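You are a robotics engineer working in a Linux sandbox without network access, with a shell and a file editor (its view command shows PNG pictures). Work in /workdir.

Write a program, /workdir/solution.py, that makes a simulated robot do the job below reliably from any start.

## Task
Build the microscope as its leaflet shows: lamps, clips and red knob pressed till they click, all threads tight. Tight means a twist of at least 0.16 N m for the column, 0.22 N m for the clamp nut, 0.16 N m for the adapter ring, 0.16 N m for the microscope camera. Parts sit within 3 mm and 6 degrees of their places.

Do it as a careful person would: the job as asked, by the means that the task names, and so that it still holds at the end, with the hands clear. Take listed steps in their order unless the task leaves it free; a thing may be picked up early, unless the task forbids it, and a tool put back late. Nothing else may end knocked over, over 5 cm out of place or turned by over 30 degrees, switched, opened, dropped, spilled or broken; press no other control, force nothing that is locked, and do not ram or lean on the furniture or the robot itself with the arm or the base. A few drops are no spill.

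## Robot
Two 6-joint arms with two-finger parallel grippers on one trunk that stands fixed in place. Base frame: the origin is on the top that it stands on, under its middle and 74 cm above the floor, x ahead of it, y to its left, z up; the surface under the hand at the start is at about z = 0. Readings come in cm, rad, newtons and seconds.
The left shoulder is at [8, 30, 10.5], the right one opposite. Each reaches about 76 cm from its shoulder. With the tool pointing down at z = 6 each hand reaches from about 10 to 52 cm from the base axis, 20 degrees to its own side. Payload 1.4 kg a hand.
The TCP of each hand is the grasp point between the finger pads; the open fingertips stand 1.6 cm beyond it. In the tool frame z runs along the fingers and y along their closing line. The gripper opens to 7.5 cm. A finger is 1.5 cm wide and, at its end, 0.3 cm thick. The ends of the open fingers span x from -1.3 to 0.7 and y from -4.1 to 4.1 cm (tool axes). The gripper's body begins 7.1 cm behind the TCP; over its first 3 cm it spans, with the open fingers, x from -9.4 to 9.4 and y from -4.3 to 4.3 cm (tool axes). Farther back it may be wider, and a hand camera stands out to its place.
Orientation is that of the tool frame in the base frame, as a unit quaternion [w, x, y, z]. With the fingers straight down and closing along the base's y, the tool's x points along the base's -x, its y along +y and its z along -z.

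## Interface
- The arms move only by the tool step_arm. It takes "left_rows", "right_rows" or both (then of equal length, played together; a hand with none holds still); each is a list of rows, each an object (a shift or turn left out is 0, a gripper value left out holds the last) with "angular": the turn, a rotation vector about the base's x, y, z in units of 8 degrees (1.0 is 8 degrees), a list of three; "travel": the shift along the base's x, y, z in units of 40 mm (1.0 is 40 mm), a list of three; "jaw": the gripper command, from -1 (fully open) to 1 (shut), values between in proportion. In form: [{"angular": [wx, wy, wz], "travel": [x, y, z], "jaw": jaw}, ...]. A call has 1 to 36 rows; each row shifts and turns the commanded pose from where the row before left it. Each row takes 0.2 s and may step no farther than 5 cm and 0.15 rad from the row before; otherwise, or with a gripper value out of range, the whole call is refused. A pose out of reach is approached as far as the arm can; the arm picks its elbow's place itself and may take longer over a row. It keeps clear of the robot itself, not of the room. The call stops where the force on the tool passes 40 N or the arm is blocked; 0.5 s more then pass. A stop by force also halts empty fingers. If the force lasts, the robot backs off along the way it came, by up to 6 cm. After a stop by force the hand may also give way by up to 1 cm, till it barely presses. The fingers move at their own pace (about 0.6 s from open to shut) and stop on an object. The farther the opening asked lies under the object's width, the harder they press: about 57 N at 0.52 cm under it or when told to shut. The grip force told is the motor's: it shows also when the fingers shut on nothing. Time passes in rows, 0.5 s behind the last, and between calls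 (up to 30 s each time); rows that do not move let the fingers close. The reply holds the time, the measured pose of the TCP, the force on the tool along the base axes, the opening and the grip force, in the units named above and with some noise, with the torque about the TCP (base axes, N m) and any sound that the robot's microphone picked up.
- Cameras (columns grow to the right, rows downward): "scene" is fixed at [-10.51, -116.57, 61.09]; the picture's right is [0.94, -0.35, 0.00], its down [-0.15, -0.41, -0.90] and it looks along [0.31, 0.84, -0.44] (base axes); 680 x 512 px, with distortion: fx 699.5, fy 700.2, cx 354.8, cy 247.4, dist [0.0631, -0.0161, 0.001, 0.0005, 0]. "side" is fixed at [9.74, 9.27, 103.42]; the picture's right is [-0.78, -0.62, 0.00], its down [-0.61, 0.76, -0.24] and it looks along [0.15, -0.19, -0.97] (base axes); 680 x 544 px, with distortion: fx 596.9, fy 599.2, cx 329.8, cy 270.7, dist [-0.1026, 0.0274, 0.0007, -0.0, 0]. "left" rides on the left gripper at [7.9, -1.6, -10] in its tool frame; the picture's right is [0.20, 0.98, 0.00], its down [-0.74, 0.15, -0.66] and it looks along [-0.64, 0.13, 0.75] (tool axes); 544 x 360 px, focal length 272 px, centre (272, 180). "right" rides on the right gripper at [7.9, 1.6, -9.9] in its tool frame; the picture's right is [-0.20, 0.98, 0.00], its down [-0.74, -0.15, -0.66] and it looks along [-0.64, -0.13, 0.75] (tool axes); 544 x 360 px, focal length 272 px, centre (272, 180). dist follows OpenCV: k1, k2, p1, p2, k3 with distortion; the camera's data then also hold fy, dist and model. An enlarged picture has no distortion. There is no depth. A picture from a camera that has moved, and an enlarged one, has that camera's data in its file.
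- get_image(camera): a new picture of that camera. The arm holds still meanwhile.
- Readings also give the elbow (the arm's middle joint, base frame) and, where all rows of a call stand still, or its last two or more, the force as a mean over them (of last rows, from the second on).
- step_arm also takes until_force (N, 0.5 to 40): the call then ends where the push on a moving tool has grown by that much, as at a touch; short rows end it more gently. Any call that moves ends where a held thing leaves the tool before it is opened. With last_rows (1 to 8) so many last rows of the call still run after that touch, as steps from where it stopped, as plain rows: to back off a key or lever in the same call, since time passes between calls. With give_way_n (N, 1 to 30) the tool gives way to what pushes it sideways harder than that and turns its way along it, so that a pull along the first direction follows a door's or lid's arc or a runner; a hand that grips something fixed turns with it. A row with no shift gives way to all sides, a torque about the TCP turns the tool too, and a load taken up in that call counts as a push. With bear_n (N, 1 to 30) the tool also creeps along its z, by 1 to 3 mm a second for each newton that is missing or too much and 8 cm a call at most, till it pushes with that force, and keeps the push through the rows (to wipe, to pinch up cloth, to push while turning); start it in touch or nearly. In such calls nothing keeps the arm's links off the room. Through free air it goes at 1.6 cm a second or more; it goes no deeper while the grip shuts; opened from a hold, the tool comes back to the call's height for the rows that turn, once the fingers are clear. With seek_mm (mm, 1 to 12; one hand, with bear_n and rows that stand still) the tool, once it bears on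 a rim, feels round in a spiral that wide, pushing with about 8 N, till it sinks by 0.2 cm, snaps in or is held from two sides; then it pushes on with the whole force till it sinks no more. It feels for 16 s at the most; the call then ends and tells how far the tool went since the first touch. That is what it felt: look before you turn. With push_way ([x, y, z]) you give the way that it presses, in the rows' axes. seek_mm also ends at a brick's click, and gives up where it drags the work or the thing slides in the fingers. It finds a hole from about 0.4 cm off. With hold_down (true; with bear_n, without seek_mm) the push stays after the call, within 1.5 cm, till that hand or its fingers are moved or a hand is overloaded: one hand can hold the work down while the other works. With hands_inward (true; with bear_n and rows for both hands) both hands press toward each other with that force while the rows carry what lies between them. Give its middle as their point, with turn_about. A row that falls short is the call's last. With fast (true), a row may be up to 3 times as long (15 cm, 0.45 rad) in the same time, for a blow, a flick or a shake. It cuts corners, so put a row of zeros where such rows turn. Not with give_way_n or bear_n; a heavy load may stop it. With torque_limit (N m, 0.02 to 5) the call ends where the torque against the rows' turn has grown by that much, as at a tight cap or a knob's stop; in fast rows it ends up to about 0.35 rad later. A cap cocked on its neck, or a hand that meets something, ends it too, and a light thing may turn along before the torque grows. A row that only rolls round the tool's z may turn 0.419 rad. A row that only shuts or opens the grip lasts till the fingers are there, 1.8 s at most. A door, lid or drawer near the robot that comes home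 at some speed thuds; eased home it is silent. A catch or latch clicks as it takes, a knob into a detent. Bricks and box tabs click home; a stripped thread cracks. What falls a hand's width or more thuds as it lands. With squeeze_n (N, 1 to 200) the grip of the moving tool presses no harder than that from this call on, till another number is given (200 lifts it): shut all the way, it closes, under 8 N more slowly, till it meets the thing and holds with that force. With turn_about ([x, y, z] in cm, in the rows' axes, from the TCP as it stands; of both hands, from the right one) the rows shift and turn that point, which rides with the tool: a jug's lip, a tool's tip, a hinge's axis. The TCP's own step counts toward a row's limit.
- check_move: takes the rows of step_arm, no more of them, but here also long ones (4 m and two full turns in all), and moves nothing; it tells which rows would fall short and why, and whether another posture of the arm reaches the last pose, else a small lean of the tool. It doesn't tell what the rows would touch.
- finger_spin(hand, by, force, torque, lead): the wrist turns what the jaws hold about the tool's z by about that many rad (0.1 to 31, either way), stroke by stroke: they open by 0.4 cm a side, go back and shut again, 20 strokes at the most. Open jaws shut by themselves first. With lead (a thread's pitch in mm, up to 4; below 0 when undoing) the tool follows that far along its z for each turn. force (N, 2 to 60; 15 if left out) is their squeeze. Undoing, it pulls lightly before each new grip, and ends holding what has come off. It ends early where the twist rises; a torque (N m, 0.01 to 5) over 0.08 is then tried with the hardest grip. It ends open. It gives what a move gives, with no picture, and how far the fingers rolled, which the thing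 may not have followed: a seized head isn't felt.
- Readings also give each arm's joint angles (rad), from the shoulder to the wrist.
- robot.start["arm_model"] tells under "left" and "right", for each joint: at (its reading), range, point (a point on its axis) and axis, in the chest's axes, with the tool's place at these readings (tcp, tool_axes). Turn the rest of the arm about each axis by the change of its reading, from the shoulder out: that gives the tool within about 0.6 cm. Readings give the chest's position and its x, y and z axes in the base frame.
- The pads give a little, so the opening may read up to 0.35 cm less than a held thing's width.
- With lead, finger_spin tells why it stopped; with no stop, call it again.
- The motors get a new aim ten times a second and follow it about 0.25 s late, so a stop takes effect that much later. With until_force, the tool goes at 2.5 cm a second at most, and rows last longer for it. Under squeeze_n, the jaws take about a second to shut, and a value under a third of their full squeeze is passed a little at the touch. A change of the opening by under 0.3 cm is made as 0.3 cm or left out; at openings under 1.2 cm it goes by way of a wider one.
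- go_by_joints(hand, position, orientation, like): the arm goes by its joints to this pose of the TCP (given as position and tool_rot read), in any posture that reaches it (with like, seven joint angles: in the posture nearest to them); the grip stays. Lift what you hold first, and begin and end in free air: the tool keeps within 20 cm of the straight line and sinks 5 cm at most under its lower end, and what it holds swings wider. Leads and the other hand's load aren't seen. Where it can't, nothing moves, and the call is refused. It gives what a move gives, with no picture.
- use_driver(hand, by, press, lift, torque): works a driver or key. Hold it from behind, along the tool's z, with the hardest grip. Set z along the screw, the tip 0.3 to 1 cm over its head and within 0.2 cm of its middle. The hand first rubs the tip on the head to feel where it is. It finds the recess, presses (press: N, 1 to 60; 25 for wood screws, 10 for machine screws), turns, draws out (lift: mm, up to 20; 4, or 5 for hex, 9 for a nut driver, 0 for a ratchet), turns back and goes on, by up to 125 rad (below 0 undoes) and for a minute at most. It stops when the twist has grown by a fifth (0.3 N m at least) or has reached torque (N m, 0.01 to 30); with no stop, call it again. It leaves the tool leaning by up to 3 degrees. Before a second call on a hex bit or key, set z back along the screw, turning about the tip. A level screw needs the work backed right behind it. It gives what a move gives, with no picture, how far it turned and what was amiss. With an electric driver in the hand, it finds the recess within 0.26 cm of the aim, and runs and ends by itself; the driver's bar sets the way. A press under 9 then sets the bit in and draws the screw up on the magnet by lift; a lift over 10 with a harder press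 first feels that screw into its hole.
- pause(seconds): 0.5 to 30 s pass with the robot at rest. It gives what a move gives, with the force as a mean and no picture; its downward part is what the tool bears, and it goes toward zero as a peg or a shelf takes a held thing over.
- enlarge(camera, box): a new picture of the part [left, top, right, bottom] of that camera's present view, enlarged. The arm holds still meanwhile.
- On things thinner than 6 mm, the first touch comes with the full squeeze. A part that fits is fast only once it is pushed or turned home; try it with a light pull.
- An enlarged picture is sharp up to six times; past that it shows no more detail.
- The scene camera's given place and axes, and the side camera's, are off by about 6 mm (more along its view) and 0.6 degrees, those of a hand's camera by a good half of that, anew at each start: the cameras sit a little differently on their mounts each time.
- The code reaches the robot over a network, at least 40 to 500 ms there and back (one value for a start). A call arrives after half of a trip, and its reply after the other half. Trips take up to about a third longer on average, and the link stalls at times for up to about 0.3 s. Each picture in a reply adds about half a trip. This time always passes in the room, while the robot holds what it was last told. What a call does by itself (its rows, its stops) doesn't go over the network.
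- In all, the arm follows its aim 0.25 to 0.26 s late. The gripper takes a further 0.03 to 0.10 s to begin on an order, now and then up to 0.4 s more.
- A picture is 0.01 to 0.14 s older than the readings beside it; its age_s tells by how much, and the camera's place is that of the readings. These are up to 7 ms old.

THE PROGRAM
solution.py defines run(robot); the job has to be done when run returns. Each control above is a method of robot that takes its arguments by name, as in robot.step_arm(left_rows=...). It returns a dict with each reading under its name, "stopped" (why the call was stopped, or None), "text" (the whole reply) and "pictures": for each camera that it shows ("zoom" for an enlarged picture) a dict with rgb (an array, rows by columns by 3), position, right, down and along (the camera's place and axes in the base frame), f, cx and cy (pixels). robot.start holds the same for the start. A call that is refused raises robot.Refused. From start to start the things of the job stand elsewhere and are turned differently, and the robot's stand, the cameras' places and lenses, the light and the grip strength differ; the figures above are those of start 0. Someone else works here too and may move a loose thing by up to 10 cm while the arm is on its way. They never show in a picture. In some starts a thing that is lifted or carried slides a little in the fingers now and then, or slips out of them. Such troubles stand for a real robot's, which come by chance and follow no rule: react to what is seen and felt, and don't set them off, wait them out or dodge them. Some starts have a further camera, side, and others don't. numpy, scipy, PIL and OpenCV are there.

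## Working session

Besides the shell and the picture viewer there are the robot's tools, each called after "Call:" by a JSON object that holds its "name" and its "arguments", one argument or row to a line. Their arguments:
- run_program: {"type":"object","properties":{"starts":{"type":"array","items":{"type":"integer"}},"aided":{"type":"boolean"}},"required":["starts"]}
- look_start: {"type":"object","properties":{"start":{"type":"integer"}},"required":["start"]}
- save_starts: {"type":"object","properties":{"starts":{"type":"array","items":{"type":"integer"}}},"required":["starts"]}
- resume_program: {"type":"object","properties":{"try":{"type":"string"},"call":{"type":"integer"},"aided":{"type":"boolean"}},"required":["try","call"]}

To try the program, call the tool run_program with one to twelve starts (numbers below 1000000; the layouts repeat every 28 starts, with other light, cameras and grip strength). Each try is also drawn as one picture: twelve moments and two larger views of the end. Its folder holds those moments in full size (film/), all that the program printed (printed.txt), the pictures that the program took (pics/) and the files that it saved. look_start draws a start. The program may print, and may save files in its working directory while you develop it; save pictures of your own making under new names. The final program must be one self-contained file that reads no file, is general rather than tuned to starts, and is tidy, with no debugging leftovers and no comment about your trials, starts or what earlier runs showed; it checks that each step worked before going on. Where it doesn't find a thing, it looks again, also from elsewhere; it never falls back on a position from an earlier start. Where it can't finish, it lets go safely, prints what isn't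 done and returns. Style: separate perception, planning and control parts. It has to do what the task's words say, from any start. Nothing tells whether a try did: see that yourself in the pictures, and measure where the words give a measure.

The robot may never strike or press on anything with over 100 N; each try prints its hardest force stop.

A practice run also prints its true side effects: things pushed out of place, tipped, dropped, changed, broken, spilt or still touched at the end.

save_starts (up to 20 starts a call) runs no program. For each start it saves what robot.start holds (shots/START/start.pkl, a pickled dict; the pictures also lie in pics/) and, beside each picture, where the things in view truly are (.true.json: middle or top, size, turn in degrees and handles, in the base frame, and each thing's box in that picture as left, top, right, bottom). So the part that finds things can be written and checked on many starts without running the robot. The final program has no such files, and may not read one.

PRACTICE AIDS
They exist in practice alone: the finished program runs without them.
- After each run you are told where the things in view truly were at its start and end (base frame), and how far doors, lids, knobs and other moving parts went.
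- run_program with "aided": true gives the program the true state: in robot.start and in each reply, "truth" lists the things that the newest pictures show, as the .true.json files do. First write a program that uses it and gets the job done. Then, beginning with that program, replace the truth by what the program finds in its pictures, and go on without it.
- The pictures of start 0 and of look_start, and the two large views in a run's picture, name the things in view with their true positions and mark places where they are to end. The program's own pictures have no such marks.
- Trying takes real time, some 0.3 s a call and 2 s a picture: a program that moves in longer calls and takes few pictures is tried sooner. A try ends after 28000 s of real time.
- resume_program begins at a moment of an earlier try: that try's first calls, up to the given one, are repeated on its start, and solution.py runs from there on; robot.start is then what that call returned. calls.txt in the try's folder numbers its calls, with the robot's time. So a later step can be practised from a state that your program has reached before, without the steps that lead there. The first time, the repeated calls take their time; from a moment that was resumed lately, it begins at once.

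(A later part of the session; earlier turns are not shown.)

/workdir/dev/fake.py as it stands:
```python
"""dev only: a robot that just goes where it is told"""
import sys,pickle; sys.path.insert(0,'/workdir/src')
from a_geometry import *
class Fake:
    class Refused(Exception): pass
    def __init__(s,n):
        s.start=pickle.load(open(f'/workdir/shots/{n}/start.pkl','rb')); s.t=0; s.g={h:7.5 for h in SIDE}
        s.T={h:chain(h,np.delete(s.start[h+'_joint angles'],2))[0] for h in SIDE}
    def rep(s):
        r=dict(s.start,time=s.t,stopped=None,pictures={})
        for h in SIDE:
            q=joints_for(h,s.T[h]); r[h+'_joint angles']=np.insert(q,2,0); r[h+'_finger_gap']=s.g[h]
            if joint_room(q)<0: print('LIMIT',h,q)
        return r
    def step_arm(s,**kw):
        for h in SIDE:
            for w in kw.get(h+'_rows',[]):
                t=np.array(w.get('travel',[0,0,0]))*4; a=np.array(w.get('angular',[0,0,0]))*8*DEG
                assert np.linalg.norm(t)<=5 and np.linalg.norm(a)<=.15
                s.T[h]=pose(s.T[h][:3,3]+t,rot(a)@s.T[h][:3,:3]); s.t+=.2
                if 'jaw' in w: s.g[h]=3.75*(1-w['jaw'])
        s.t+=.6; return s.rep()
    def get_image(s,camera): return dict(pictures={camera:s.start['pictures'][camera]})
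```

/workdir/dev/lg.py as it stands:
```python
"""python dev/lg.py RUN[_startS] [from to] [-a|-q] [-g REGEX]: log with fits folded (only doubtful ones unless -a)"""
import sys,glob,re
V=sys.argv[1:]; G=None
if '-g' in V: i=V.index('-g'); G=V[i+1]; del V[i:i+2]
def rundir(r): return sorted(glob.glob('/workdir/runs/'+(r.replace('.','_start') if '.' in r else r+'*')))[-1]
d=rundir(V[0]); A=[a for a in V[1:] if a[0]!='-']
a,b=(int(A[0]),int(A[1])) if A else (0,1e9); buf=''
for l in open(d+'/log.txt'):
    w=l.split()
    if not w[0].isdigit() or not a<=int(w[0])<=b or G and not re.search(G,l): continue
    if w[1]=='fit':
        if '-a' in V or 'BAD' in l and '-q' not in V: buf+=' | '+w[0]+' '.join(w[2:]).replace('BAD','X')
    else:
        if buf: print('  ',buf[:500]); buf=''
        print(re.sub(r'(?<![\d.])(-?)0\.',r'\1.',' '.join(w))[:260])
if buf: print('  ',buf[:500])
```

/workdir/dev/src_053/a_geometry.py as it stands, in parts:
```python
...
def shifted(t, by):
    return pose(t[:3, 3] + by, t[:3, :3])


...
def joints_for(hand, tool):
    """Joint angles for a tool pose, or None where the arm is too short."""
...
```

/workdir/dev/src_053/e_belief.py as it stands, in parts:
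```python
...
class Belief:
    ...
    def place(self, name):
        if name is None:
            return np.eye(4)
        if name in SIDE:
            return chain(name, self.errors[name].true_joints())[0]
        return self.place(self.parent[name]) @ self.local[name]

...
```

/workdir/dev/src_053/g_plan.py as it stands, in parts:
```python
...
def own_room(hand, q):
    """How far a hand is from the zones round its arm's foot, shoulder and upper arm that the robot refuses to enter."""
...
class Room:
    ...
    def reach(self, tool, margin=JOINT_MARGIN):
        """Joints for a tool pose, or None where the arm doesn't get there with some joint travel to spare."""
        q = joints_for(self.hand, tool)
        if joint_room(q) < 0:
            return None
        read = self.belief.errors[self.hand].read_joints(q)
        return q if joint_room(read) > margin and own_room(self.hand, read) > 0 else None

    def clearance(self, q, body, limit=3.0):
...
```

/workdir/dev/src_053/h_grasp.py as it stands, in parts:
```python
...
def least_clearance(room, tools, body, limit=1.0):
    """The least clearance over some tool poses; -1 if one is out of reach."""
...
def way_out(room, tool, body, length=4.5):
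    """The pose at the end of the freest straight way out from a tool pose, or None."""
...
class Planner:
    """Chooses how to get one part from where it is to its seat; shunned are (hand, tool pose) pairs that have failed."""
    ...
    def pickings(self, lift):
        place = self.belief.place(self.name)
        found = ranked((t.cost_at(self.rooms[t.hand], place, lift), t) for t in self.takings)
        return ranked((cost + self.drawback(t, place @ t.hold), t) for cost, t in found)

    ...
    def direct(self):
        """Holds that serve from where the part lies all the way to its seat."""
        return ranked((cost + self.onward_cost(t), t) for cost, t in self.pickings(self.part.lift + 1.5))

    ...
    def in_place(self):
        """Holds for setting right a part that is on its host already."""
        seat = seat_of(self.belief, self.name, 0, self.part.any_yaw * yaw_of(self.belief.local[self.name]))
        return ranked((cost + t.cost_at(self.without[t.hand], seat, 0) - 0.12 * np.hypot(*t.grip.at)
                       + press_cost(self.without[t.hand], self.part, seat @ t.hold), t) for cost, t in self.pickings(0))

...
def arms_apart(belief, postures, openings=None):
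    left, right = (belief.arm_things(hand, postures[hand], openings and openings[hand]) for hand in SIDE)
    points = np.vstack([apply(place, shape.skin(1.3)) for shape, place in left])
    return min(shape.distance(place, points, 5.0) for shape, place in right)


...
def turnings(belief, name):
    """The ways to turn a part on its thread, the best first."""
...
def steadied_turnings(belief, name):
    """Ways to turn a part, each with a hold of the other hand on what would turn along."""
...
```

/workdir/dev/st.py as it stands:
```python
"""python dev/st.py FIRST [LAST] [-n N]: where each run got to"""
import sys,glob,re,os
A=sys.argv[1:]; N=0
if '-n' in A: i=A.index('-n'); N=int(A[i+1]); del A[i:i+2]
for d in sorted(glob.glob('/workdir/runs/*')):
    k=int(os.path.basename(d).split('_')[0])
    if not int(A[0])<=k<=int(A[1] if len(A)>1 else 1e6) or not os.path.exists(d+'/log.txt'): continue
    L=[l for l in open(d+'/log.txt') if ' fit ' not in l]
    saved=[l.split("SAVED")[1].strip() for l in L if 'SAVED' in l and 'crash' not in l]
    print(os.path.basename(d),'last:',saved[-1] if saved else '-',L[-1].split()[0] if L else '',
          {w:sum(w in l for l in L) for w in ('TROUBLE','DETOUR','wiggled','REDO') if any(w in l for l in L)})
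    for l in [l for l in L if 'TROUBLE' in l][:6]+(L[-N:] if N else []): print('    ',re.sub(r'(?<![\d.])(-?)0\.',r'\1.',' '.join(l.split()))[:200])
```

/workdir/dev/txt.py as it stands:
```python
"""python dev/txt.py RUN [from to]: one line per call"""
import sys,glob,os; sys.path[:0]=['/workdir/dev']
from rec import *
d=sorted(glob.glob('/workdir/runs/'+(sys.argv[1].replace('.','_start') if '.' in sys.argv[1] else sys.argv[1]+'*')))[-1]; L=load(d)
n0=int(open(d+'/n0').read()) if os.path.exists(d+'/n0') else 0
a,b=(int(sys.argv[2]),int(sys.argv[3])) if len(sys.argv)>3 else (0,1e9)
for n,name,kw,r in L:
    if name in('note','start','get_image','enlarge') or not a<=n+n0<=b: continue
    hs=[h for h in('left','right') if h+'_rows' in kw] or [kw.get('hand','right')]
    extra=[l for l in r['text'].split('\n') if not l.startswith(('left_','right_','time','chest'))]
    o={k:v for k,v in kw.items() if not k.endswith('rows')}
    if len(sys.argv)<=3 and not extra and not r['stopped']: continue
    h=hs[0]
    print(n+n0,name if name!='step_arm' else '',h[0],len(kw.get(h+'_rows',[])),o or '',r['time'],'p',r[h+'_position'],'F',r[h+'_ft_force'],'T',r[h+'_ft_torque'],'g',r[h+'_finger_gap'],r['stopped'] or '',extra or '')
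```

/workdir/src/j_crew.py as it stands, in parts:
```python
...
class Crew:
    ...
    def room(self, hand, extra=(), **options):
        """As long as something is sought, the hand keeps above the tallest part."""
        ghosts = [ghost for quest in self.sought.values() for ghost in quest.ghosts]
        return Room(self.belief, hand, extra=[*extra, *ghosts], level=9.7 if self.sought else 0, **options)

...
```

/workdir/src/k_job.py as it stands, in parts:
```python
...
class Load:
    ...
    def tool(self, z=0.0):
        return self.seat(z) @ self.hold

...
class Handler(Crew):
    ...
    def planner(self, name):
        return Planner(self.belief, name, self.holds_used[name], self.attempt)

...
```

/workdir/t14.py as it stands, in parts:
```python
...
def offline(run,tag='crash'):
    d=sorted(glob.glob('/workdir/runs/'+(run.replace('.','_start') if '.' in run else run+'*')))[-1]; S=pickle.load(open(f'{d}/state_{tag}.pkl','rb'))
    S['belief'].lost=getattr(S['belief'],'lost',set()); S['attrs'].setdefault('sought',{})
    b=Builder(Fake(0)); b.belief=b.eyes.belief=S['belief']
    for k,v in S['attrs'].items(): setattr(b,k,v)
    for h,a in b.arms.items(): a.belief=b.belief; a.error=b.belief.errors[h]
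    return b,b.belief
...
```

```bash
cd /workdir && python dev/st.py 53 | cut -c1-210
```

```text
053_start23 last: monitor wall 3397 cpu 325 1253 {'TROUBLE': 3, 'DETOUR': 1, 'wiggled': 3, 'REDO': 1}
     440 TROUBLE the left arm was stopped on its way: stopped in row 5 (left hand): the held thing left the tool; the commanded pose is now the measured one
     919 TROUBLE the right hand was stopped: the arm would meet the other arm
     1087 TROUBLE no way to take the focus arm
053_start24 last: monitor wall 3854 cpu 288 1156 {'TROUBLE': 3, 'DETOUR': 2, 'wiggled': 3}
     237 TROUBLE no way to take the lamp 2
     802 TROUBLE the right hand was stopped: the arm would meet the other arm
     810 TROUBLE the right arm was stopped on its way: the arm would meet the other arm
053_start25 last: trouble624 wall 1275 cpu 157 624 {'TROUBLE': 4, 'wiggled': 1}
     612 TROUBLE no way to turn the nut
     616 TROUBLE no way to turn the nut
     620 TROUBLE no way to turn the nut
     624 TROUBLE no way to turn the nut
053_start28 last: monitor wall 3676 cpu 334 1289 {'TROUBLE': 3, 'DETOUR': 2}
     430 TROUBLE the lamp bracket is not between the fingers as it should be
     437 TROUBLE the lamp bracket is not where it should be
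     521 TROUBLE the left hand was stopped: the arm would meet the robot's body
053_start29 last: monitor wall 3505 cpu 297 1179 {'TROUBLE': 3, 'DETOUR': 5, 'wiggled': 4}
     172 TROUBLE the clip 1 doesn't go in
     570 TROUBLE the screen bracket is not where it should be
     575 TROUBLE the screen bracket is not where it should be
053_start30 last: monitor wall 3920 cpu 374 1341 {'TROUBLE': 6, 'DETOUR': 7, 'wiggled': 5}
     238 TROUBLE the clip 2 doesn't go in
     614 TROUBLE the screen bracket is not where it should be
     619 TROUBLE the screen bracket is not where it should be
     624 TROUBLE the screen bracket is not where it should be
     746 TROUBLE no free path for the right arm
     922 TROUBLE the right arm was stopped on its way: stopped in row 6 (right hand): the held thing left the tool; the commanded pose is now the measured one
053_start42 last: monitor wall 3479 cpu 285 1233 {'DETOUR': 3, 'wiggled': 4}
053_start43 last: monitor wall 4077 cpu 283 1156 {'TROUBLE': 3, 'DETOUR': 2}
     48 TROUBLE no free path for the right arm
     708 TROUBLE the left hand was stopped: the arm can't take that pose from this posture
     1116 TROUBLE the monitor is not where it should be
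053_start44 last: monitor wall 3492 cpu 266 1205 {'DETOUR': 2, 'wiggled': 2}
053_start47 last: monitor wall 3608 cpu 270 1184 {'DETOUR': 2, 'wiggled': 2}
053_start54 last: monitor wall 4892 cpu 320 1599 {'TROUBLE': 5, 'DETOUR': 2, 'wiggled': 12, 'REDO': 2}
     132 TROUBLE the plate doesn't go in
     184 TROUBLE the plate doesn't go in
     228 TROUBLE the plate doesn't go in
     1017 TROUBLE the adapter is not where it should be
     1354 TROUBLE the camera doesn't get tight
053_start55 last: trouble803 wall 2472 cpu 167 803 {'TROUBLE': 4, 'wiggled': 1}
     779 TROUBLE the left hand was stopped: the arm would meet the robot's body
     788 TROUBLE the right hand was stopped: the arm would meet the other arm
     798 TROUBLE the right hand was stopped: the arm would meet the other arm
     803 TROUBLE the right arm was stopped on its way: the arm would meet the robot's body
```

```bash
cd /workdir && cat t14.py | head -20; cat > t49.py <<'EOF'
from t14 import *
b,B=offline('053.25','trouble612')
import time; t=time.time()
ways=turnings(B,'nut')
for w in ways: print(w.hand,round(w.lean/DEG),round(w.length/DEG),round(w.first/DEG),round(w.cost,2))
holds=Planner(B,'screen bracket').in_place()
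import collections
print(collections.Counter((t.hand,t.grip.spare,t.grip.at,t.grip.tip) for c,t in holds))
st=steadied_turnings(B,'nut'); print(len(st),time.time()-t)
for c,(turning,taking) in st[:30]:
    stops=[(turning,turning.tool(turning.length/2,0.1)),(taking,B.place('screen bracket')@taking.hold)]
    print(round(c,2),turning.hand,round(turning.lean/DEG),round(turning.length/DEG),taking.hand,taking.grip.at,round(taking.lean/DEG),round(taking.heading/DEG),[way_out(b.room(w.hand,other_arm=False),tool,w.body) is not None for w,tool in stops])
EOF
python t49.py; python dev/lg.py 053.55 735 803 -q | cut -c1-170
```

```text
import sys,glob; sys.path.insert(0,'dev')
from devrun import *
from fake import Fake
def offline(run,tag='crash'):
    d=sorted(glob.glob('/workdir/runs/'+(run.replace('.','_start') if '.' in run else run+'*')))[-1]; S=pickle.load(open(f'{d}/state_{tag}.pkl','rb'))
    S['belief'].lost=getattr(S['belief'],'lost',set()); S['attrs'].setdefault('sought',{})
    b=Builder(Fake(0)); b.belief=b.eyes.belief=S['belief']
    for k,v in S['attrs'].items(): setattr(b,k,v)
    for h,a in b.arms.items(): a.belief=b.belief; a.error=b.belief.errors[h]
    return b,b.belief
if __name__=='__main__':
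    b,B=offline('026'); l=b.load; room=b.room('left'); body=room.body()
    place=upright(16,2,0,-60*DEG); q=joints_for('left',shifted(place@l.hold,3*EZ)); q0=b.arms['left'].joints
    print(q0,q,room.clearance(q0,body),room.clearance(q,body),b.room('left',other_arm=False).clearance(q,body), b.arms['right'].tool[:3,3],knuckle_out('left',q))
    for s in np.linspace(0,1,11): print('%.1f'%room.clearance(q0+s*(q-q0),body),end=' ')
    print([(n,B.place(n)[:3,3].round()) for n in B.names() if B.parent[n] is None])
    t=time.time()
    try: print(len(room.path(q0,q,body)))
    except NoWay: print('no')
    print(time.time()-t)
right 42 114 -186 -1.88
right 56 120 -186 -1.87
right 49 114 -186 -1.82
right 35 102 -192 -1.74
right 28 84 -204 -1.45
left 63 78 -282 -1.07
left 77 78 -300 -0.95
left 70 72 -300 -0.91
left 84 78 -306 -0.89
right 63 66 -192 -0.86
left 56 54 -294 -0.72
right 21 42 -222 -0.65
right 70 54 -192 -0.59
right 77 48 -192 -0.43
right 84 42 -192 -0.26
Counter({('right', False, (0, 0), 0.25): 25, ('left', False, (0, 0), 0.25): 15, ('right', True, (11, 0.88), -1.1): 5, ('right', True, (13.5, 0.88), -1.1): 4, ('left', True, (13.5, 0.88), -1.1): 2})
16 5.575230836868286
-0.81 left 63 78 right (13.5, 0.88) -28 0 [True, False]
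-0.69 left 77 78 right (13.5, 0.88) -28 0 [True, False]
-0.66 left 63 78 right (11, 0.88) -28 0 [True, False]
-0.65 left 63 78 right (11, 0.88) -35 0 [True, False]
-0.64 left 70 72 right (13.5, 0.88) -28 0 [True, False]
-0.64 left 77 78 right (13.5, 0.88) -7 180 [True, False]
-0.63 left 84 78 right (13.5, 0.88) -28 0 [True, False]
-0.59 left 70 72 right (13.5, 0.88) -7 180 [True, False]
-0.58 left 84 78 right (13.5, 0.88) -7 180 [True, False]
-0.54 left 77 78 right (11, 0.88) -28 0 [True, False]
-0.53 left 77 78 right (11, 0.88) -35 0 [True, False]
-0.5 left 70 72 right (11, 0.88) -28 0 [True, False]
-0.48 left 70 72 right (11, 0.88) -35 0 [True, False]
-0.48 left 84 78 right (11, 0.88) -28 0 [True, False]
-0.46 left 84 78 right (11, 0.88) -35 0 [True, False]
-0.24 left 63 48 right (13.5, 0.88) -7 180 [True, False]
738 SAVED nut wall 2362 cpu 152
740 TAKE lens left 70.00 324.00 6.75 (0, 0)
748 at grasp [. .07 . .13 .06 . ]
749 width 3.32 3.42
751 in hand True [-.04 -.09 .01 -.26 1.03 -.36] force [-1.1 1.8 .1]
754 remeasured left 1 [-.22 -.15 6.57 -.11 .05 .05]
757 remeasured right 1 [-.43 -.05 6.62 .23 .31 -.31]
762 aligned [ .02 .02 6.39 .02 -.08 .24]
763 lowered 5.07 [.01 .03 5.27 .01 .17 .26] [-.4 -.2 -2.3]
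764 lowered 3.51 [ .02 .02 3.67 -.01 .24 .24] [ 1.1 . -.4]
765 lowered 1.76 [ .06 .05 2.08 -. -.09 .28] [-.4 .1 -.9]
766 lowered .00 [ .05 .05 .49 .01 -.47 .28] [-.9 -1.8 -.6]
767 nudged [-.07 .02 .11 -.05 .21 .23] [-1.2 .66 -.4 ]
770 let go [-.07 .02 .11 -.05 .21 .23]
772 END lens [ .02 -.02 .05 -.06 -.03 . ]
772 SAVED lens wall 2429 cpu 159
774 TAKE adapter left -35.00 312.00 .25 (0, 0)
779 TROUBLE the left hand was stopped: the arm would meet the robot's body
779 SAVED trouble779 wall 2438 cpu 161
785 TAKE adapter right 46.93 76.58 .25 (0, 0)
788 TROUBLE the right hand was stopped: the arm would meet the other arm
788 SAVED trouble788 wall 2451 cpu 163
793 TAKE adapter right 42.86 105.17 .25 (0, 0)
798 TROUBLE the right hand was stopped: the arm would meet the other arm
798 SAVED trouble798 wall 2462 cpu 165
803 TROUBLE the right arm was stopped on its way: the arm would meet the robot's body
803 SAVED trouble803 wall 2472 cpu 167
803 SAVED crash wall 2472 cpu 167
```

```bash
cd /workdir && python dev/txt.py 053.55 772 803 | cut -c1-330; cat > t50.py <<'EOF'
from t14 import *
for tag in ('trouble779','trouble788','trouble798','trouble803'):
    b,B=offline('053.55',tag)
    print(tag,B.place('adapter')[:3,3],{h:(B.place(h)[:3,3],B.errors[h].q,round(own_room(h,B.errors[h].q),2)) for h in SIDE},arms_apart(B,{'left':None,'right':None}))
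EOF
python t50.py
```

```text
773  l 1  1530.0 p [28.59, -2.29, 21.81] F [0.9, -0.2, 0.4] T [0.01, -0.03, 0.0] g 4.9  ["left joints allow a turn about the tool's z of: [1.745, -2.443]"]
774  l 22  1536.0 p [18.54, 28.86, 3.02] F [-2.2, 1.3, -0.3] T [-0.01, -0.01, -0.02] g 4.9  ["left joints allow a turn about the tool's z of: [1.745, -2.443]"]
777  l 3  1539.2 p [17.2, 30.32, 2.38] F [-0.2, 0.1, 0.8] T [-0.02, 0.01, -0.04] g 4.9  ["left joints allow a turn about the tool's z of: [1.396, -0.175]"]
779  l 4  1541.8 p [16.23, 31.36, 1.78] F [0.8, -0.6, -0.8] T [-0.01, 0.01, -0.04] g 4.9  ["left hand out of reach, approached as far as the arm can: row 4 (row 4: the arm would meet the robot's body; short by 0.6 cm and 0.0 rad)", "left joints allow a turn about the tool's z of: [1.222, 0.0]"]
780  l 1  1543.0 p [16.17, 31.45, 1.83] F [-0.7, -0.5, -0.3] T [-0.02, 0.01, 0.06] g 4.9  ["left joints allow a turn about the tool's z of: [1.222, 0.0]"]
781  l 5  1545.1 p [17.9, 29.68, 5.61] F [1.0, 0.0, -1.1] T [0.01, -0.06, -0.05] g 4.9  ["left joints allow a turn about the tool's z of: [1.745, -2.443]"]
782  r 1  1546.2 p [27.56, -16.94, 26.67] F [0.3, -0.9, -0.7] T [0.03, 0.0, 0.0] g 3.19  ["right joints allow a turn about the tool's z of: [1.745, -2.618]"]
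783  r 1  1548.7 p [27.56, -17.01, 26.59] F [0.2, -1.6, -0.4] T [0.0, 0.0, 0.0] g 4.9  ["right joints allow a turn about the tool's z of: [1.745, -2.618]"]
784  l 25  1554.9 p [6.67, 50.31, 21.11] F [1.8, -0.3, 0.1] T [0.03, 0.03, 0.04] g 4.9  ["left joints allow a turn about the tool's z of: [2.269, -2.269]"]
785  r 20  1560.0 p [17.04, 31.25, 7.09] F [-0.3, 0.1, 1.2] T [-0.01, 0.04, 0.0] g 4.9  ["right joints allow a turn about the tool's z of: [1.047, -0.175]"]
788  r 3  1562.9 p [17.02, 31.26, 6.88] F [0.4, -0.2, 0.5] T [0.01, -0.03, -0.02] g 4.9  ['right hand out of reach, approached as far as the arm can: row 1 (row 1: the arm would meet the other arm; short by 0.6 cm and 0.0 rad)', "right joints allow a turn about the tool's z of: [0.0, -0.175]"]
789  l 1  1564.0 p [6.63, 50.35, 21.14] F [0.3, 0.3, -0.4] T [-0.02, 0.02, 0.02] g 4.9  ["left joints allow a turn about the tool's z of: [0.0, -0.524]"]
790  r 1  1565.2 p [17.02, 31.25, 6.9] F [0.3, -0.5, 0.6] T [0.03, -0.05, 0.0] g 4.9  ["right joints allow a turn about the tool's z of: [1.047, -0.175]"]
791  r 3  1566.9 p [16.37, 28.78, 6.87] F [0.5, 4.9, 1.4] T [-0.02, -0.02, 0.02] g 4.9  ["right joints allow a turn about the tool's z of: [1.396, 0.0]"]
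792  l 1  1569.2 p [6.57, 50.19, 21.24] F [0.7, -0.1, 0.0] T [0.03, 0.01, -0.01] g 4.9  ["left joints allow a turn about the tool's z of: [2.269, -0.175]"]
793  r 12  1572.8 p [17.4, 28.51, 5.49] F [-0.7, -2.3, -1.1] T [0.03, -0.03, -0.04] g 4.9  ["right joints allow a turn about the tool's z of: [2.443, -0.175]"]
796  r 3  1576.3 p [17.38, 30.04, 3.86] F [-2.7, -8.8, -1.3] T [0.04, -0.01, -0.01] g 4.9  ["right joints allow a turn about the tool's z of: [2.443, 0.0]"]
798  r 4  1578.8 p [17.18, 30.54, 3.29] F [-0.3, -2.2, -0.8] T [-0.01, 0.02, 0.02] g 4.9  ['right hand out of reach, approached as far as the arm can: row 3 (row 3: the arm would meet the other arm; short by 0.6 cm and 0.0 rad)', "right joints allow a turn about the tool's z of: [2.443, 0.0]"]
799  l 1  1580.0 p [6.57, 50.18, 21.24] F [-0.5, -0.3, 0.3] T [0.03, 0.02, 0.0] g 4.9  ["left joints allow a turn about the tool's z of: [0.0, -1.745]"]
800  r 1  1581.2 p [17.19, 30.48, 3.09] F [0.2, -0.7, 0.2] T [-0.03, -0.01, 0.0] g 4.9  ["right joints allow a turn about the tool's z of: [2.443, 0.0]"]
801  r 5  1583.2 p [18.06, 27.35, 5.77] F [-2.5, -5.5, -0.6] T [0.04, 0.0, -0.05] g 4.9  ["right joints allow a turn about the tool's z of: [2.443, -1.571]"]
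802  l 13  1588.3 p [21.75, 42.18, 21.13] F [-2.1, -0.1, -0.5] T [-0.01, 0.0, -0.09] g 4.9  ["left joints allow a turn about the tool's z of: [2.269, -2.269]"]
803  r 24  1593.9 p [18.81, 29.22, 5.06] F [1.1, -0.5, 1.1] T [-0.07, 0.18, 0.09] g 4.9  ["right hand out of reach, approached as far as the arm can: row 19 (row 19: the arm would meet the robot's body; short by 0.7 cm and 0.017 rad)", "right joints allow a turn about the tool's z of: [0.0, 0.0]"]
trouble779 [16.44 31.87  0.02] {'left': (array([16.45, 31.83,  2.07]), array([ 0.39,  0.18,  2.39,  1.14,  1.79, -0.36]), np.float64(0.36)), 'right': (array([ 27.29, -16.56,  26.6 ]), array([ 0.68, -0.38,  1.65,  1.22,  1.86,  0.32]), inf)} 5.0
trouble788 [16.29 31.8   0.06] {'left': (array([ 6.09, 49.89, 20.96]), array([-1.57, -0.42,  1.82,  1.32,  1.54,  0.01]), inf), 'right': (array([16.65, 31.25,  6.27]), array([1.42, 0.87, 0.99, 0.45, 1.67, 0.05]), inf)} 1.315306480871449
trouble798 [16.32 31.73  0.1 ] {'left': (array([ 5.98, 49.79, 21.09]), array([-1.57, -0.43,  1.81,  1.32,  1.54,  0.01]), inf), 'right': (array([16.83, 30.39,  2.63]), array([ 1.33,  1.  ,  0.83,  0.62,  1.26, -0.4 ]), inf)} 1.3699535794533348
trouble803 [16.32 31.73  0.1 ] {'left': (array([21.01, 42.43, 20.94]), array([-0.69, -0.44,  1.83,  1.32,  1.54,  0.03]), inf), 'right': (array([18.41, 29.3 ,  4.43]), array([1.44, 0.97, 0.81, 0.68, 1.96, 0.33]), inf)} 0.8185876110552153
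```

```bash
cd /workdir && sed -n 1,192p src/a_geometry.py | sed -n 95,192p
```

```text
def yaw_of(t):
    return np.arctan2(t[1, 0], t[0, 0])


def tilt_of(t):
    return np.arccos(np.clip(t[2, 2], -1, 1))


def wrap(a, period=2 * np.pi):
    return (a + period / 2) % period - period / 2


def tool_turn(heading, lean=0.0, roll=0.0):
    """Tool axes with the fingers down, leaning toward the heading, the camera on the near side."""
    return rot(EZ * heading) @ rot(EY * (np.pi - lean)) @ rot(EZ * roll)


# =====================================================================================
# Arm kinematics.  Joints: base, shoulder, elbow, wrist pitch, wrist yaw, wrist roll.
# =====================================================================================

SIDE = {"left": 1.0, "right": -1.0}
OTHER = {"left": "right", "right": "left"}
JOINT_LOW = np.array([-2.583, -1.536, 0.035, -1.536, 0.035, -2.059])
JOINT_HIGH = np.array([3.019, 2.059, 3.054, 1.536, 3.107, 2.059])
SHOULDER_OUT, SHOULDER_UP, UPPER_ARM, WRIST_LINK = 2.0, 10.5, 26.4, 7.4
FOREARM, FOREARM_BEND = np.hypot(24.5, 6.0), np.arctan2(6.0, 24.5)
TCP_FROM_WRIST = np.array([4.4, 0.0, 16.63])


def arm_foot(hand):
    return np.array([6.0, 30.0 * SIDE[hand], 0.0])


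def chain(hand, q):
    """Tool pose, and a point on each joint's axis and the axis itself."""
    s = -SIDE[hand]
    plane = rot(EZ * s * q[0])
    out, across = plane[:, 0], plane[:, 1]

    def along(angle):
        return out * np.sin(angle) + EZ * np.cos(angle)

    shoulder = arm_foot(hand) + SHOULDER_OUT * out + SHOULDER_UP * EZ
    elbow = shoulder + UPPER_ARM * along(q[1])
    wrist = elbow + FOREARM * along(q[1] + q[2] - FOREARM_BEND)
    pitch = q[1] + q[2] + q[3]
    knuckle = wrist + WRIST_LINK * along(pitch)
    r5 = plane @ rot(EY * pitch) @ rot(EX * s * (q[4] - np.pi / 2))
    r6 = r5 @ rot(EZ * s * q[5])
    points = np.array([arm_foot(hand), shoulder, elbow, wrist, knuckle, knuckle])
    axes = np.array([s * EZ, across, across, across, s * r5[:, 0], s * r5[:, 2]])
    return pose(knuckle + r6 @ TCP_FROM_WRIST, r6), points, axes


def joints_for(hand, tool):
    """Joint angles for a tool pose, or None where the arm is too short."""
    s = -SIDE[hand]
    r = tool[:3, :3]
    knuckle = tool[:3, 3] - r @ TCP_FROM_WRIST - arm_foot(hand)
    heading = np.arctan2(knuckle[1], knuckle[0])
    m = rot(-EZ * heading) @ r
    pitch = np.arctan2(m[0, 2], m[2, 2]) % (2 * np.pi)
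    swing = -np.arcsin(np.clip(m[1, 2], -1, 1))
    roll = np.arctan2(m[1, 0], m[1, 1])
    out = np.hypot(knuckle[0], knuckle[1]) - SHOULDER_OUT - WRIST_LINK * np.sin(pitch)
    up = knuckle[2] - SHOULDER_UP - WRIST_LINK * np.cos(pitch)
    c = (out * out + up * up - UPPER_ARM ** 2 - FOREARM ** 2) / (2 * UPPER_ARM * FOREARM)
    if abs(c) >= 1:
        return None
    bend = np.arccos(c)
    shoulder = np.arctan2(out, up) - np.arctan2(FOREARM * np.sin(bend), UPPER_ARM + FOREARM * c)
    elbow = bend + FOREARM_BEND
    return np.array([s * heading, shoulder, elbow, pitch - shoulder - elbow, np.pi / 2 + s * swing, s * roll])


def joint_room(q):
    """How far the joints are from their ends, and the arm from being all but straight."""
    if q is None:
        return -1.0
    return min((q - JOINT_LOW).min(), (JOINT_HIGH - q).min(), q[2] - FOREARM_BEND - 0.33)


def gravity_torques(hand, q):
    """The torque (N m) that the arm's weight puts on each joint."""
    tool, points, axes = chain(hand, q)
    middles = np.array([(points[1] + points[2]) / 2, (points[2] + points[3]) / 2, points[3], points[4],
                        points[4] + 5 * tool[:3, 2]])
    weights = np.array([1.2, 1.0, 0.45, 0.4, 0.6])[:, None] * 0.0981
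    return np.array([axes[j] @ np.cross((weights * (middles - points[j]))[max(j - 1, 0):].sum(0), -EZ)
                     for j in range(6)])


def weight_torques(hand, q):
    """The torque (N m) on each joint from a weight of one newton at the TCP."""
    tool, points, axes = chain(hand, q)
    return (axes * np.cross(tool[:3, 3] - points, -EZ)).sum(1) / 100
```

```bash
cd /workdir && grep "adapter" runs/053_start55/log.txt | head -30 | cut -c1-110; grep -h "found adapter\|found nut\|found camera\|found collar" runs/04[56]*/log.txt runs/053*/log.txt | awk '{gsub(/\[/,""); printf "%s(%d,%d) ", $3,$4,$5}' | tr ' ' '\n' | sort | uniq | tr '\n' ' '; cat t37.py; ls t4[0-7].py; head -40 t45.py
```

```text
8 sighting adapter 8 0.41 0.22 0.40 [33.79  7.79]
17 sighting adapter 17 0.37 0.21 0.33 [33.12  8.15]
24 sighting adapter 24 0.63 0.49 0.62 [16.19 32.06]
30 sighting adapter 30 0.31 0.10 0.17 [ 36.82 -22.93]
38 looking for adapter [16.19 32.06  1.17]
41 sighting adapter 41 0.69 0.61 0.74 [16.27 32.04]
41 found adapter [16.27 32.04 -0.    0.01  0.01 -0.  ]
774 TAKE adapter left -35.00 312.00 0.25 (0, 0)
775    fit l adapter 128 0.95/2.1 
776    fit l adapter 300 0.85/2.1 
778    fit l adapter 298 1.00/2.4 
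785 TAKE adapter right 46.93 76.58 0.25 (0, 0)
786    fit r adapter 202 0.58/2.0 BAD
787    fit r adapter 300 0.82/2.7 
793 TAKE adapter right 42.86 105.17 0.25 (0, 0)
794    fit r adapter 179 0.74/0.7 
795    fit r adapter 300 0.77/1.5 
797    fit r adapter 300 0.71/3.9 
adapter(14,28) adapter(15,22) adapter(16,24) adapter(16,32) adapter(17,19) adapter(17,31) adapter(18,19) adapter(19,26) adapter(19,30) adapter(19,31) adapter(20,29) adapter(21,27) adapter(22,12) adapter(22,22) adapter(22,24) adapter(22,27) adapter(23,29) adapter(23,30) adapter(24,23) adapter(24,24) adapter(24,30) adapter(24,32) adapter(25,20) adapter(25,22) adapter(25,28) adapter(27,23) camera(11,7) camera(12,11) camera(12,15) camera(12,17) camera(12,19) camera(12,20) camera(12,8) camera(13,11) camera(13,13) camera(13,18) camera(14,11) camera(14,12) camera(14,14) camera(14,17) camera(14,19) camera(15,16) camera(15,25) camera(16,17) camera(16,22) camera(17,13) camera(17,14) camera(17,18) camera(22,22) camera(23,22) camera(23,24) collar(11,5) collar(12,4) collar(12,6) collar(12,7) collar(13,3) collar(13,7) collar(14,10) collar(14,11) collar(15,3) collar(16,18) collar(16,4) collar(17,10) collar(17,11) collar(19,11) collar(19,6) collar(20,18) collar(21,17) collar(22,19) collar(23,15) collar(23,18) collar(24,19) collar(25,15) collar(29,22) nut(19,22) nut(21,31) nut(24,30) nut(24,31) nut(24,32) nut(26,26) nut(26,32) nut(28,29) nut(29,23) nut(29,24) nut(29,31) nut(30,22) nut(30,30) nut(30,31) nut(31,33) nut(33,29) nut(33,9) nut(36,21) nut(36,7) nut(37,33) nut(41,32) nut(41,33) nut(42,33) nut(43,28) from t14 import *
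for run in sys.argv[1:]:
    b,B=offline(run,'crash'); name='lamp 1' if run!='046.14' else 'clip 1'
    print(run,name,B.parent[name],untwist(B.place(name))*SHOW,'tray',untwist(B.place('tray'))*SHOW)
    P=b.planner(name); pk=P.pickings(P.part.lift+1.5); print('pickings',len(pk),'direct',len(P.direct()))
    for c,t in pk[:6]:
        tool=B.place(name)@t.hold; room=b.room(t.hand,other_arm=False)
        print('%.2f'%c,t.hand,t.lean/DEG,t.heading/DEG,room.reach(tool),room.clearance(room.reach(tool),t.body),way_out(room,tool,t.body) is not None)
t40.py
t41.py
t42.py
t43.py
t44.py
t45.py
t46.py
t47.py
from t39 import *
from scipy.optimize import minimize
keys,A,H,free,hit=pickle.load(open('/tmp/sc.pkl','rb')); R=pickle.load(open('/tmp/sc2.pkl','rb'))
sf=np.array([SIDE[f[0]] for f in free]); sh=np.array([SIDE[f[0]] for f in hit])
def parts(h): return [fingers_shape(7.5).skin(1.2),palm_shape(7.5).skin(1.5),camera_shape(h).skin(1.2)]
P={s:parts(h) for h,s in SIDE.items()}
TF,TH=R['tool','world']
def d(T,s,c=(0,0,10)): return [np.linalg.norm(apply(T,p)-c,axis=1).min() for p in P[s]]
def low(T,s): return min(apply(T,p)[:,2].min() for p in P[s])
mf=np.array([low(T,s)>0 and T[0,3]>7 for T,s in zip(TF,sf)]); mh=np.array([low(T,s)>0 and T[0,3]>7 for T,s in zip(TH,sh)])
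print(mf.sum(),mh.sum())
DF=np.array([d(T,s) for T,s in zip(TF[mf],sf[mf])]); DH=np.array([d(T,s) for T,s in zip(TH[mh],sh[mh])])
e=np.arange(2,14,0.5); print(np.histogram(DF.min(1),e)[0]); print(np.histogram(DH.min(1),e)[0])
hs=[h for h,m in zip(hit,mh) if m]
for i in np.argsort(-DH.min(1))[:36]: print(hs[i][0][0],hs[i][1],hs[i][3:],DH[i],TH[mh][i][:3,3],H[mh][i][[keys.index(k) for k in('lens-foot','lens-upper','lens-fore','knuckle-foot')]])
```

```bash
cd /workdir && cat > t51.py <<'EOF'
from t14 import *
b,B=offline('053.55','lens'); name='adapter'
P=b.planner(name); pk=P.pickings(P.part.lift+1.5); d=P.direct(); print('pickings',len(pk),'direct',len(d))
dd={t:c for c,t in d}
for c,t in sorted(pk,key=lambda p:-min(own_room(p[1].hand,joints_for(p[1].hand,B.place(name)@p[1].hold)),3 if p[1].hand=='left' else -1))[:25]+d[:12]:
    tool=B.place(name)@t.hold; room=b.room(t.hand,other_arm=False); q=room.reach(tool)
    print('%.2f %.2f'%(c,dd.get(t,np.inf)),t.hand,round(t.lean/DEG),round(t.heading/DEG),q,'own %.2f'%own_room(t.hand,q),'cl %.2f'%room.clearance(q,t.body),way_out(room,tool,t.body) is not None)
EOF
python t51.py; grep -h "robot's body\|meet the other\|can't take that" runs/053*/log.txt runs/046*/log.txt | cut -c1-120
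```

```text
pickings 9 direct 5
0.86 inf left -7 48 [-0.43 -0.32  2.56  1.01  1.52  0.41] own 0.75 cl 0.33 True
1.04 inf left -28 312 [ 0.34  0.02  2.47  1.09  1.8  -0.45] own 0.68 cl 0.35 True
1.09 2.02 left -35 312 [ 0.37  0.15  2.43  1.12  1.83 -0.39] own 0.64 cl 0.36 True
0.80 inf left 0 48 [-0.37 -0.46  2.62  0.99  1.57  0.47] own 0.42 cl 0.33 True
1.48 inf left -14 36 [-0.38 -0.16  2.49  1.05  1.51  0.24] own -0.02 cl 0.12 True
2.25 2.65 right 42 84 [ 1.4   1.02  0.87  0.52  1.52 -0.05] own inf cl 0.27 True
2.27 2.66 right 42 72 [1.43 1.03 0.85 0.54 1.68 0.13] own inf cl 0.27 True
2.37 2.77 right 42 96 [ 1.37  1.05  0.81  0.58  1.36 -0.23] own inf cl 0.27 True
2.64 3.04 right 42 60 [1.46 1.08 0.75 0.63 1.84 0.31] own inf cl 0.27 True
2.02 2.02 left -35 312 [ 0.37  0.15  2.43  1.12  1.83 -0.39] own 0.64 cl 0.36 True
2.65 2.65 right 42 84 [ 1.4   1.02  0.87  0.52  1.52 -0.05] own inf cl 0.27 True
2.66 2.66 right 42 72 [1.43 1.03 0.85 0.54 1.68 0.13] own inf cl 0.27 True
2.77 2.77 right 42 96 [ 1.37  1.05  0.81  0.58  1.36 -0.23] own inf cl 0.27 True
3.04 3.04 right 42 60 [1.46 1.08 0.75 0.63 1.84 0.31] own inf cl 0.27 True
919 TROUBLE the right hand was stopped: the arm would meet the other arm
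802 TROUBLE the right hand was stopped: the arm would meet the other arm
810 TROUBLE the right arm was stopped on its way: the arm would meet the other arm
265 push 28 [ 7.3 -0.8 19.9] [ 0.19 -0.69 -0.9   1.   -1.17  0.06] True the arm would meet the robot's body
521 TROUBLE the left hand was stopped: the arm would meet the robot's body
708 TROUBLE the left hand was stopped: the arm can't take that pose from this posture
779 TROUBLE the left hand was stopped: the arm would meet the robot's body
788 TROUBLE the right hand was stopped: the arm would meet the other arm
798 TROUBLE the right hand was stopped: the arm would meet the other arm
803 TROUBLE the right arm was stopped on its way: the arm would meet the robot's body
774 TROUBLE the left hand was stopped: the arm can't take that pose from this posture
```

```bash
cd /workdir && cat > t52.py <<'EOF'
from t14 import *
b,B=offline('053.25','trouble612'); name='screen bracket'
for att in range(4):
  print('attempt',att)
  for c,t in Planner(B,name,(),att).in_place():
    if not t.grip.spare: continue
    tool=B.place(name)@t.hold; room=b.room(t.hand,other_arm=False); q=room.reach(tool); back=-tool[:3,2]
    def tr(w): return ''.join('%5.1f'%least_clearance(room,[shifted(tool,s*w)],t.body,2) for s in (1,2,3,4.5))
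    print('%.2f'%c,t.hand,t.grip.at,round(t.lean/DEG),round(t.heading/DEG),q,back,'cl %.2f'%room.clearance(q,t.body),way_out(room,tool,t.body) is not None,tr(back),'|',tr(B.place(name)[:3,0]))
EOF
python t52.py
```

```text
attempt 0
0.76 right (13.5, 0.88) 28 0 [ 0.31 -0.85  2.99 -0.46  2.46  1.8 ] [-0.83  0.55  0.07] cl 0.64 True   0.6  0.6  0.8  1.8 |   0.6 -1.0 -1.0 -1.0
0.84 right (11, 0.88) 28 0 [ 0.47 -0.77  2.95 -0.47  2.62  1.84] [-0.83  0.55  0.07] cl 0.63 True   0.6  0.6  0.8 -1.0 |   0.6  0.6  0.6 -1.0
0.88 right (13.5, 0.88) -28 0 [-0.65 -0.14  2.95 -1.4   0.54  1.84] [-0.92 -0.38 -0.08] cl 0.61 False   0.6  0.6 -1.0 -1.0 |   0.6 -1.0 -1.0 -1.0
0.91 right (11, 0.88) 35 0 [ 0.55 -0.66  2.86 -0.36  2.81  1.96] [-0.76  0.64  0.09] cl 0.61 False  -1.0 -1.0 -1.0 -1.0 |   0.6  0.2  0.1  0.6
0.97 right (11, 0.88) 21 0 [ 0.36 -0.86  3.   -0.49  2.39  1.78] [-0.9   0.44  0.05] cl 0.64 False   0.6 -1.0 -1.0  2.0 |  -1.0 -1.0 -1.0 -1.0
1.05 right (13.5, 0.88) -7 180 [ 0.38 -0.72  2.98 -0.68  2.17 -1.4 ] [-0.98  0.22  0.01] cl 0.38 False   0.4 -1.0 -1.0 -1.0 |   0.6 -1.0 -1.0 -1.0
1.37 right (11, 0.88) -28 0 [-0.53 -0.25  2.98 -1.29  0.66  1.81] [-0.92 -0.38 -0.08] cl 0.60 False  -1.0 -1.0 -1.0 -1.0 |   0.6  0.6  0.6 -1.0
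1.42 right (11, 0.88) -35 0 [-0.56 -0.09  2.92 -1.46  0.51  1.87] [-0.87 -0.48 -0.1 ] cl 0.60 False  -1.0 -1.0 -1.0 -1.0 |  -1.0 -1.0 -1.0 -1.0
1.58 right (13.5, 0.88) 35 0 [ 0.42 -0.75  2.93 -0.41  2.68  1.88] [-0.76  0.64  0.09] cl 0.12 True   0.6  0.6 -1.0 -1.0 |   0.2  0.6  0.6  0.8
2.84 left (13.5, 0.88) 0 180 [ 1.35  1.1   0.86 -0.41  2.82  1.39] [-1.    0.1  -0.01] cl 0.64 True   0.6  0.6  1.0  1.2 |   0.6 -1.0 -1.0 -1.0
3.10 left (13.5, 0.88) -7 180 [ 1.33  0.99  1.03 -0.43  2.68  1.44] [-0.98  0.22  0.01] cl 0.38 False   0.4  0.0 -0.0 -0.0 |   0.6  0.7  0.7 -1.0
attempt 1
0.66 right (13.5, 0.88) 33 0 [ 0.39 -0.78  2.95 -0.43  2.62  1.85] [-0.78  0.62  0.08] cl 0.59 True   0.6  0.6  0.7 -1.0 |   0.6  0.6  0.6 -1.0
0.71 right (11, 0.88) 33 0 [ 0.53 -0.69  2.89 -0.41  2.76  1.91] [-0.78  0.62  0.08] cl 0.61 False   0.6 -1.0 -1.0 -1.0 |   0.6  0.6  0.6  0.6
0.79 right (13.5, 0.88) 26 0 [ 0.28 -0.88  3.   -0.46  2.39  1.79] [-0.85  0.52  0.06] cl 0.64 False  -1.0 -1.0 -1.0  1.9 |  -1.0 -1.0 -1.0 -1.0
0.90 right (11, 0.88) 26 0 [ 0.44 -0.8   2.96 -0.48  2.55  1.81] [-0.85  0.52  0.06] cl 0.64 True   0.6  0.6  0.8  0.9 |   0.6  0.6 -1.0 -1.0
0.97 right (13.5, 0.88) -30 0 [-0.65 -0.09  2.93 -1.45  0.5   1.86] [-0.91 -0.41 -0.08] cl 0.63 False  -1.0 -1.0 -1.0 -1.0 |  -1.0 -1.0 -1.0 -1.0
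1.05 right (13.5, 0.88) -23 0 [-0.62 -0.26  2.99 -1.27  0.65  1.8 ] [-0.95 -0.3  -0.07] cl 0.60 False  -1.0 -1.0 -1.0 -1.0 |   0.6  0.6  0.6  1.1
1.28 right (11, 0.88) -30 0 [-0.54 -0.2   2.97 -1.34  0.61  1.83] [-0.91 -0.41 -0.08] cl 0.61 False   0.6 -1.0 -1.0 -1.0 |   0.6  0.6  0.6 -1.0
2.87 left (13.5, 0.88) -2 180 [ 1.34  1.06  0.92 -0.41  2.78  1.41] [-0.99  0.13 -0.  ] cl 0.64 True   0.6  0.6  0.8  0.8 |   0.6  0.7 -1.0 -1.0
3.60 left (13.5, 0.88) 5 180 [ 1.36  1.19  0.71 -0.42  2.92  1.33] [-1.    0.01 -0.02] cl 0.64 True   0.6  0.6  1.0  2.0 |  -1.0 -1.0 -1.0 -1.0
3.86 left (11, 0.88) 12 180 [ 1.36  1.21  0.76 -0.76  3.03  1.05] [-0.99 -0.11 -0.04] cl 0.33 False   0.3  0.3 -1.0 -1.0 |  -1.0 -1.0 -1.0 -1.0
attempt 2
0.75 right (13.5, 0.88) 29 0 [ 0.33 -0.84  2.98 -0.45  2.49  1.81] [-0.83  0.56  0.07] cl 0.63 True   0.6  0.6  0.7  1.8 |   0.6 -1.0 -1.0 -1.0
0.82 right (11, 0.88) 29 0 [ 0.48 -0.75  2.94 -0.46  2.64  1.85] [-0.83  0.56  0.07] cl 0.63 True   0.6  0.6  0.7 -1.0 |   0.6  0.6  0.6 -1.0
0.89 right (13.5, 0.88) -27 0 [-0.64 -0.16  2.96 -1.37  0.56  1.83] [-0.93 -0.36 -0.08] cl 0.61 False   0.6  0.6 -1.0 -1.0 |   0.6  0.6 -1.0 -1.0
0.96 right (11, 0.88) 22 0 [ 0.37 -0.85  2.99 -0.49  2.42  1.78] [-0.89  0.46  0.05] cl 0.64 True   0.6  0.6  0.8  1.8 |  -1.0 -1.0 -1.0 -1.0
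0.97 right (13.5, 0.88) -6 180 [ 0.37 -0.73  2.99 -0.67  2.15 -1.4 ] [-0.98  0.2   0.01] cl 0.49 False   0.5 -1.0 -1.0 -1.0 |   0.6 -1.0 -1.0 -1.0
1.02 right (11, 0.88) 36 0 [ 0.56 -0.65  2.85 -0.33  2.84  1.99] [-0.75  0.65  0.09] cl 0.61 False  -1.0 -1.0 -1.0 -1.0 |   0.6  0.0 -0.1  0.4
1.31 right (11, 0.88) -34 0 [-0.56 -0.11  2.93 -1.44  0.52  1.86] [-0.88 -0.47 -0.09] cl 0.60 False   0.6 -1.0 -1.0 -1.0 |  -1.0 -1.0 -1.0 -1.0
1.40 right (11, 0.88) -27 0 [-0.52 -0.27  2.99 -1.27  0.68  1.81] [-0.93 -0.36 -0.08] cl 0.60 False  -1.0 -1.0 -1.0 -1.0 |   0.6  0.6  0.6  0.6
2.83 left (13.5, 0.88) 1 180 [ 1.35  1.11  0.84 -0.41  2.84  1.39] [-1.    0.08 -0.01] cl 0.64 True   0.6  0.6  1.0  1.3 |   0.6 -1.0 -1.0 -1.0
2.99 left (13.5, 0.88) -6 180 [ 1.33  1.01  1.02 -0.42  2.7   1.44] [-0.98  0.2   0.01] cl 0.49 False   0.5  0.1  0.1  0.1 |   0.6  0.7  0.7 -1.0
attempt 3
0.78 right (13.5, 0.88) 27 0 [ 0.29 -0.87  3.   -0.46  2.42  1.79] [-0.85  0.53  0.07] cl 0.64 True   0.6  0.6  0.8  1.8 |  -1.0 -1.0 -1.0 -1.0
0.79 right (11, 0.88) 34 0 [ 0.54 -0.68  2.88 -0.39  2.78  1.93] [-0.77  0.63  0.08] cl 0.61 False   0.6 -1.0 -1.0 -1.0 |   0.6  0.5  0.4  0.6
0.81 right (13.5, 0.88) 34 0 [ 0.4  -0.76  2.94 -0.43  2.65  1.86] [-0.77  0.63  0.08] cl 0.39 True   0.6  0.6  0.7 -1.0 |   0.5  0.6  0.6 -1.0
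0.86 right (13.5, 0.88) -29 0 [-0.65 -0.11  2.94 -1.43  0.52  1.85] [-0.91 -0.4  -0.08] cl 0.62 False   0.6 -1.0 -1.0 -1.0 |   0.6 -1.0 -1.0 -1.0
0.88 right (11, 0.88) 27 0 [ 0.45 -0.78  2.96 -0.48  2.58  1.82] [-0.85  0.53  0.07] cl 0.64 True   0.6  0.6  0.8  0.7 |   0.6  0.6  0.6 -1.0
0.99 right (11, 0.88) 20 0 [ 0.33 -0.88  3.01 -0.49  2.34  1.77] [-0.9   0.42  0.05] cl 0.64 False  -1.0 -1.0 -1.0 -1.0 |  -1.0 -1.0 -1.0 -1.0
1.08 right (13.5, 0.88) -22 0 [-0.61 -0.28  3.   -1.25  0.67  1.8 ] [-0.96 -0.28 -0.07] cl 0.60 False  -1.0 -1.0 -1.0 -1.0 |   0.6  0.6  0.6  1.1
1.32 right (11, 0.88) -29 0 [-0.54 -0.22  2.97 -1.32  0.63  1.82] [-0.91 -0.4  -0.08] cl 0.60 False   0.6 -1.0 -1.0 -1.0 |   0.6  0.6  0.6 -1.0
1.76 right (13.5, 0.88) -8 180 [ 0.4  -0.7   2.97 -0.68  2.21 -1.4 ] [-0.97  0.24  0.02] cl 0.12 False   0.2 -0.1 -1.0 -1.0 |   0.6  0.7 -1.0 -1.0
2.86 left (13.5, 0.88) -1 180 [ 1.34  1.08  0.9  -0.41  2.8   1.4 ] [-0.99  0.12 -0.  ] cl 0.64 True   0.6  0.6  1.0  1.0 |   0.6  0.6 -1.0 -1.0
3.85 left (11, 0.88) 13 180 [ 1.36  1.25  0.69 -0.82  3.05  0.97] [-0.99 -0.12 -0.04] cl 0.44 False   0.4 -1.0 -1.0 -1.0 |  -1.0 -1.0 -1.0 -1.0
3.86 left (13.5, 0.88) -8 180 [ 1.32  0.98  1.06 -0.43  2.65  1.44] [-0.97  0.24  0.02] cl 0.12 False   0.2 -0.1 -0.2 -0.2 |   0.6  0.7  0.7 -1.0
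```

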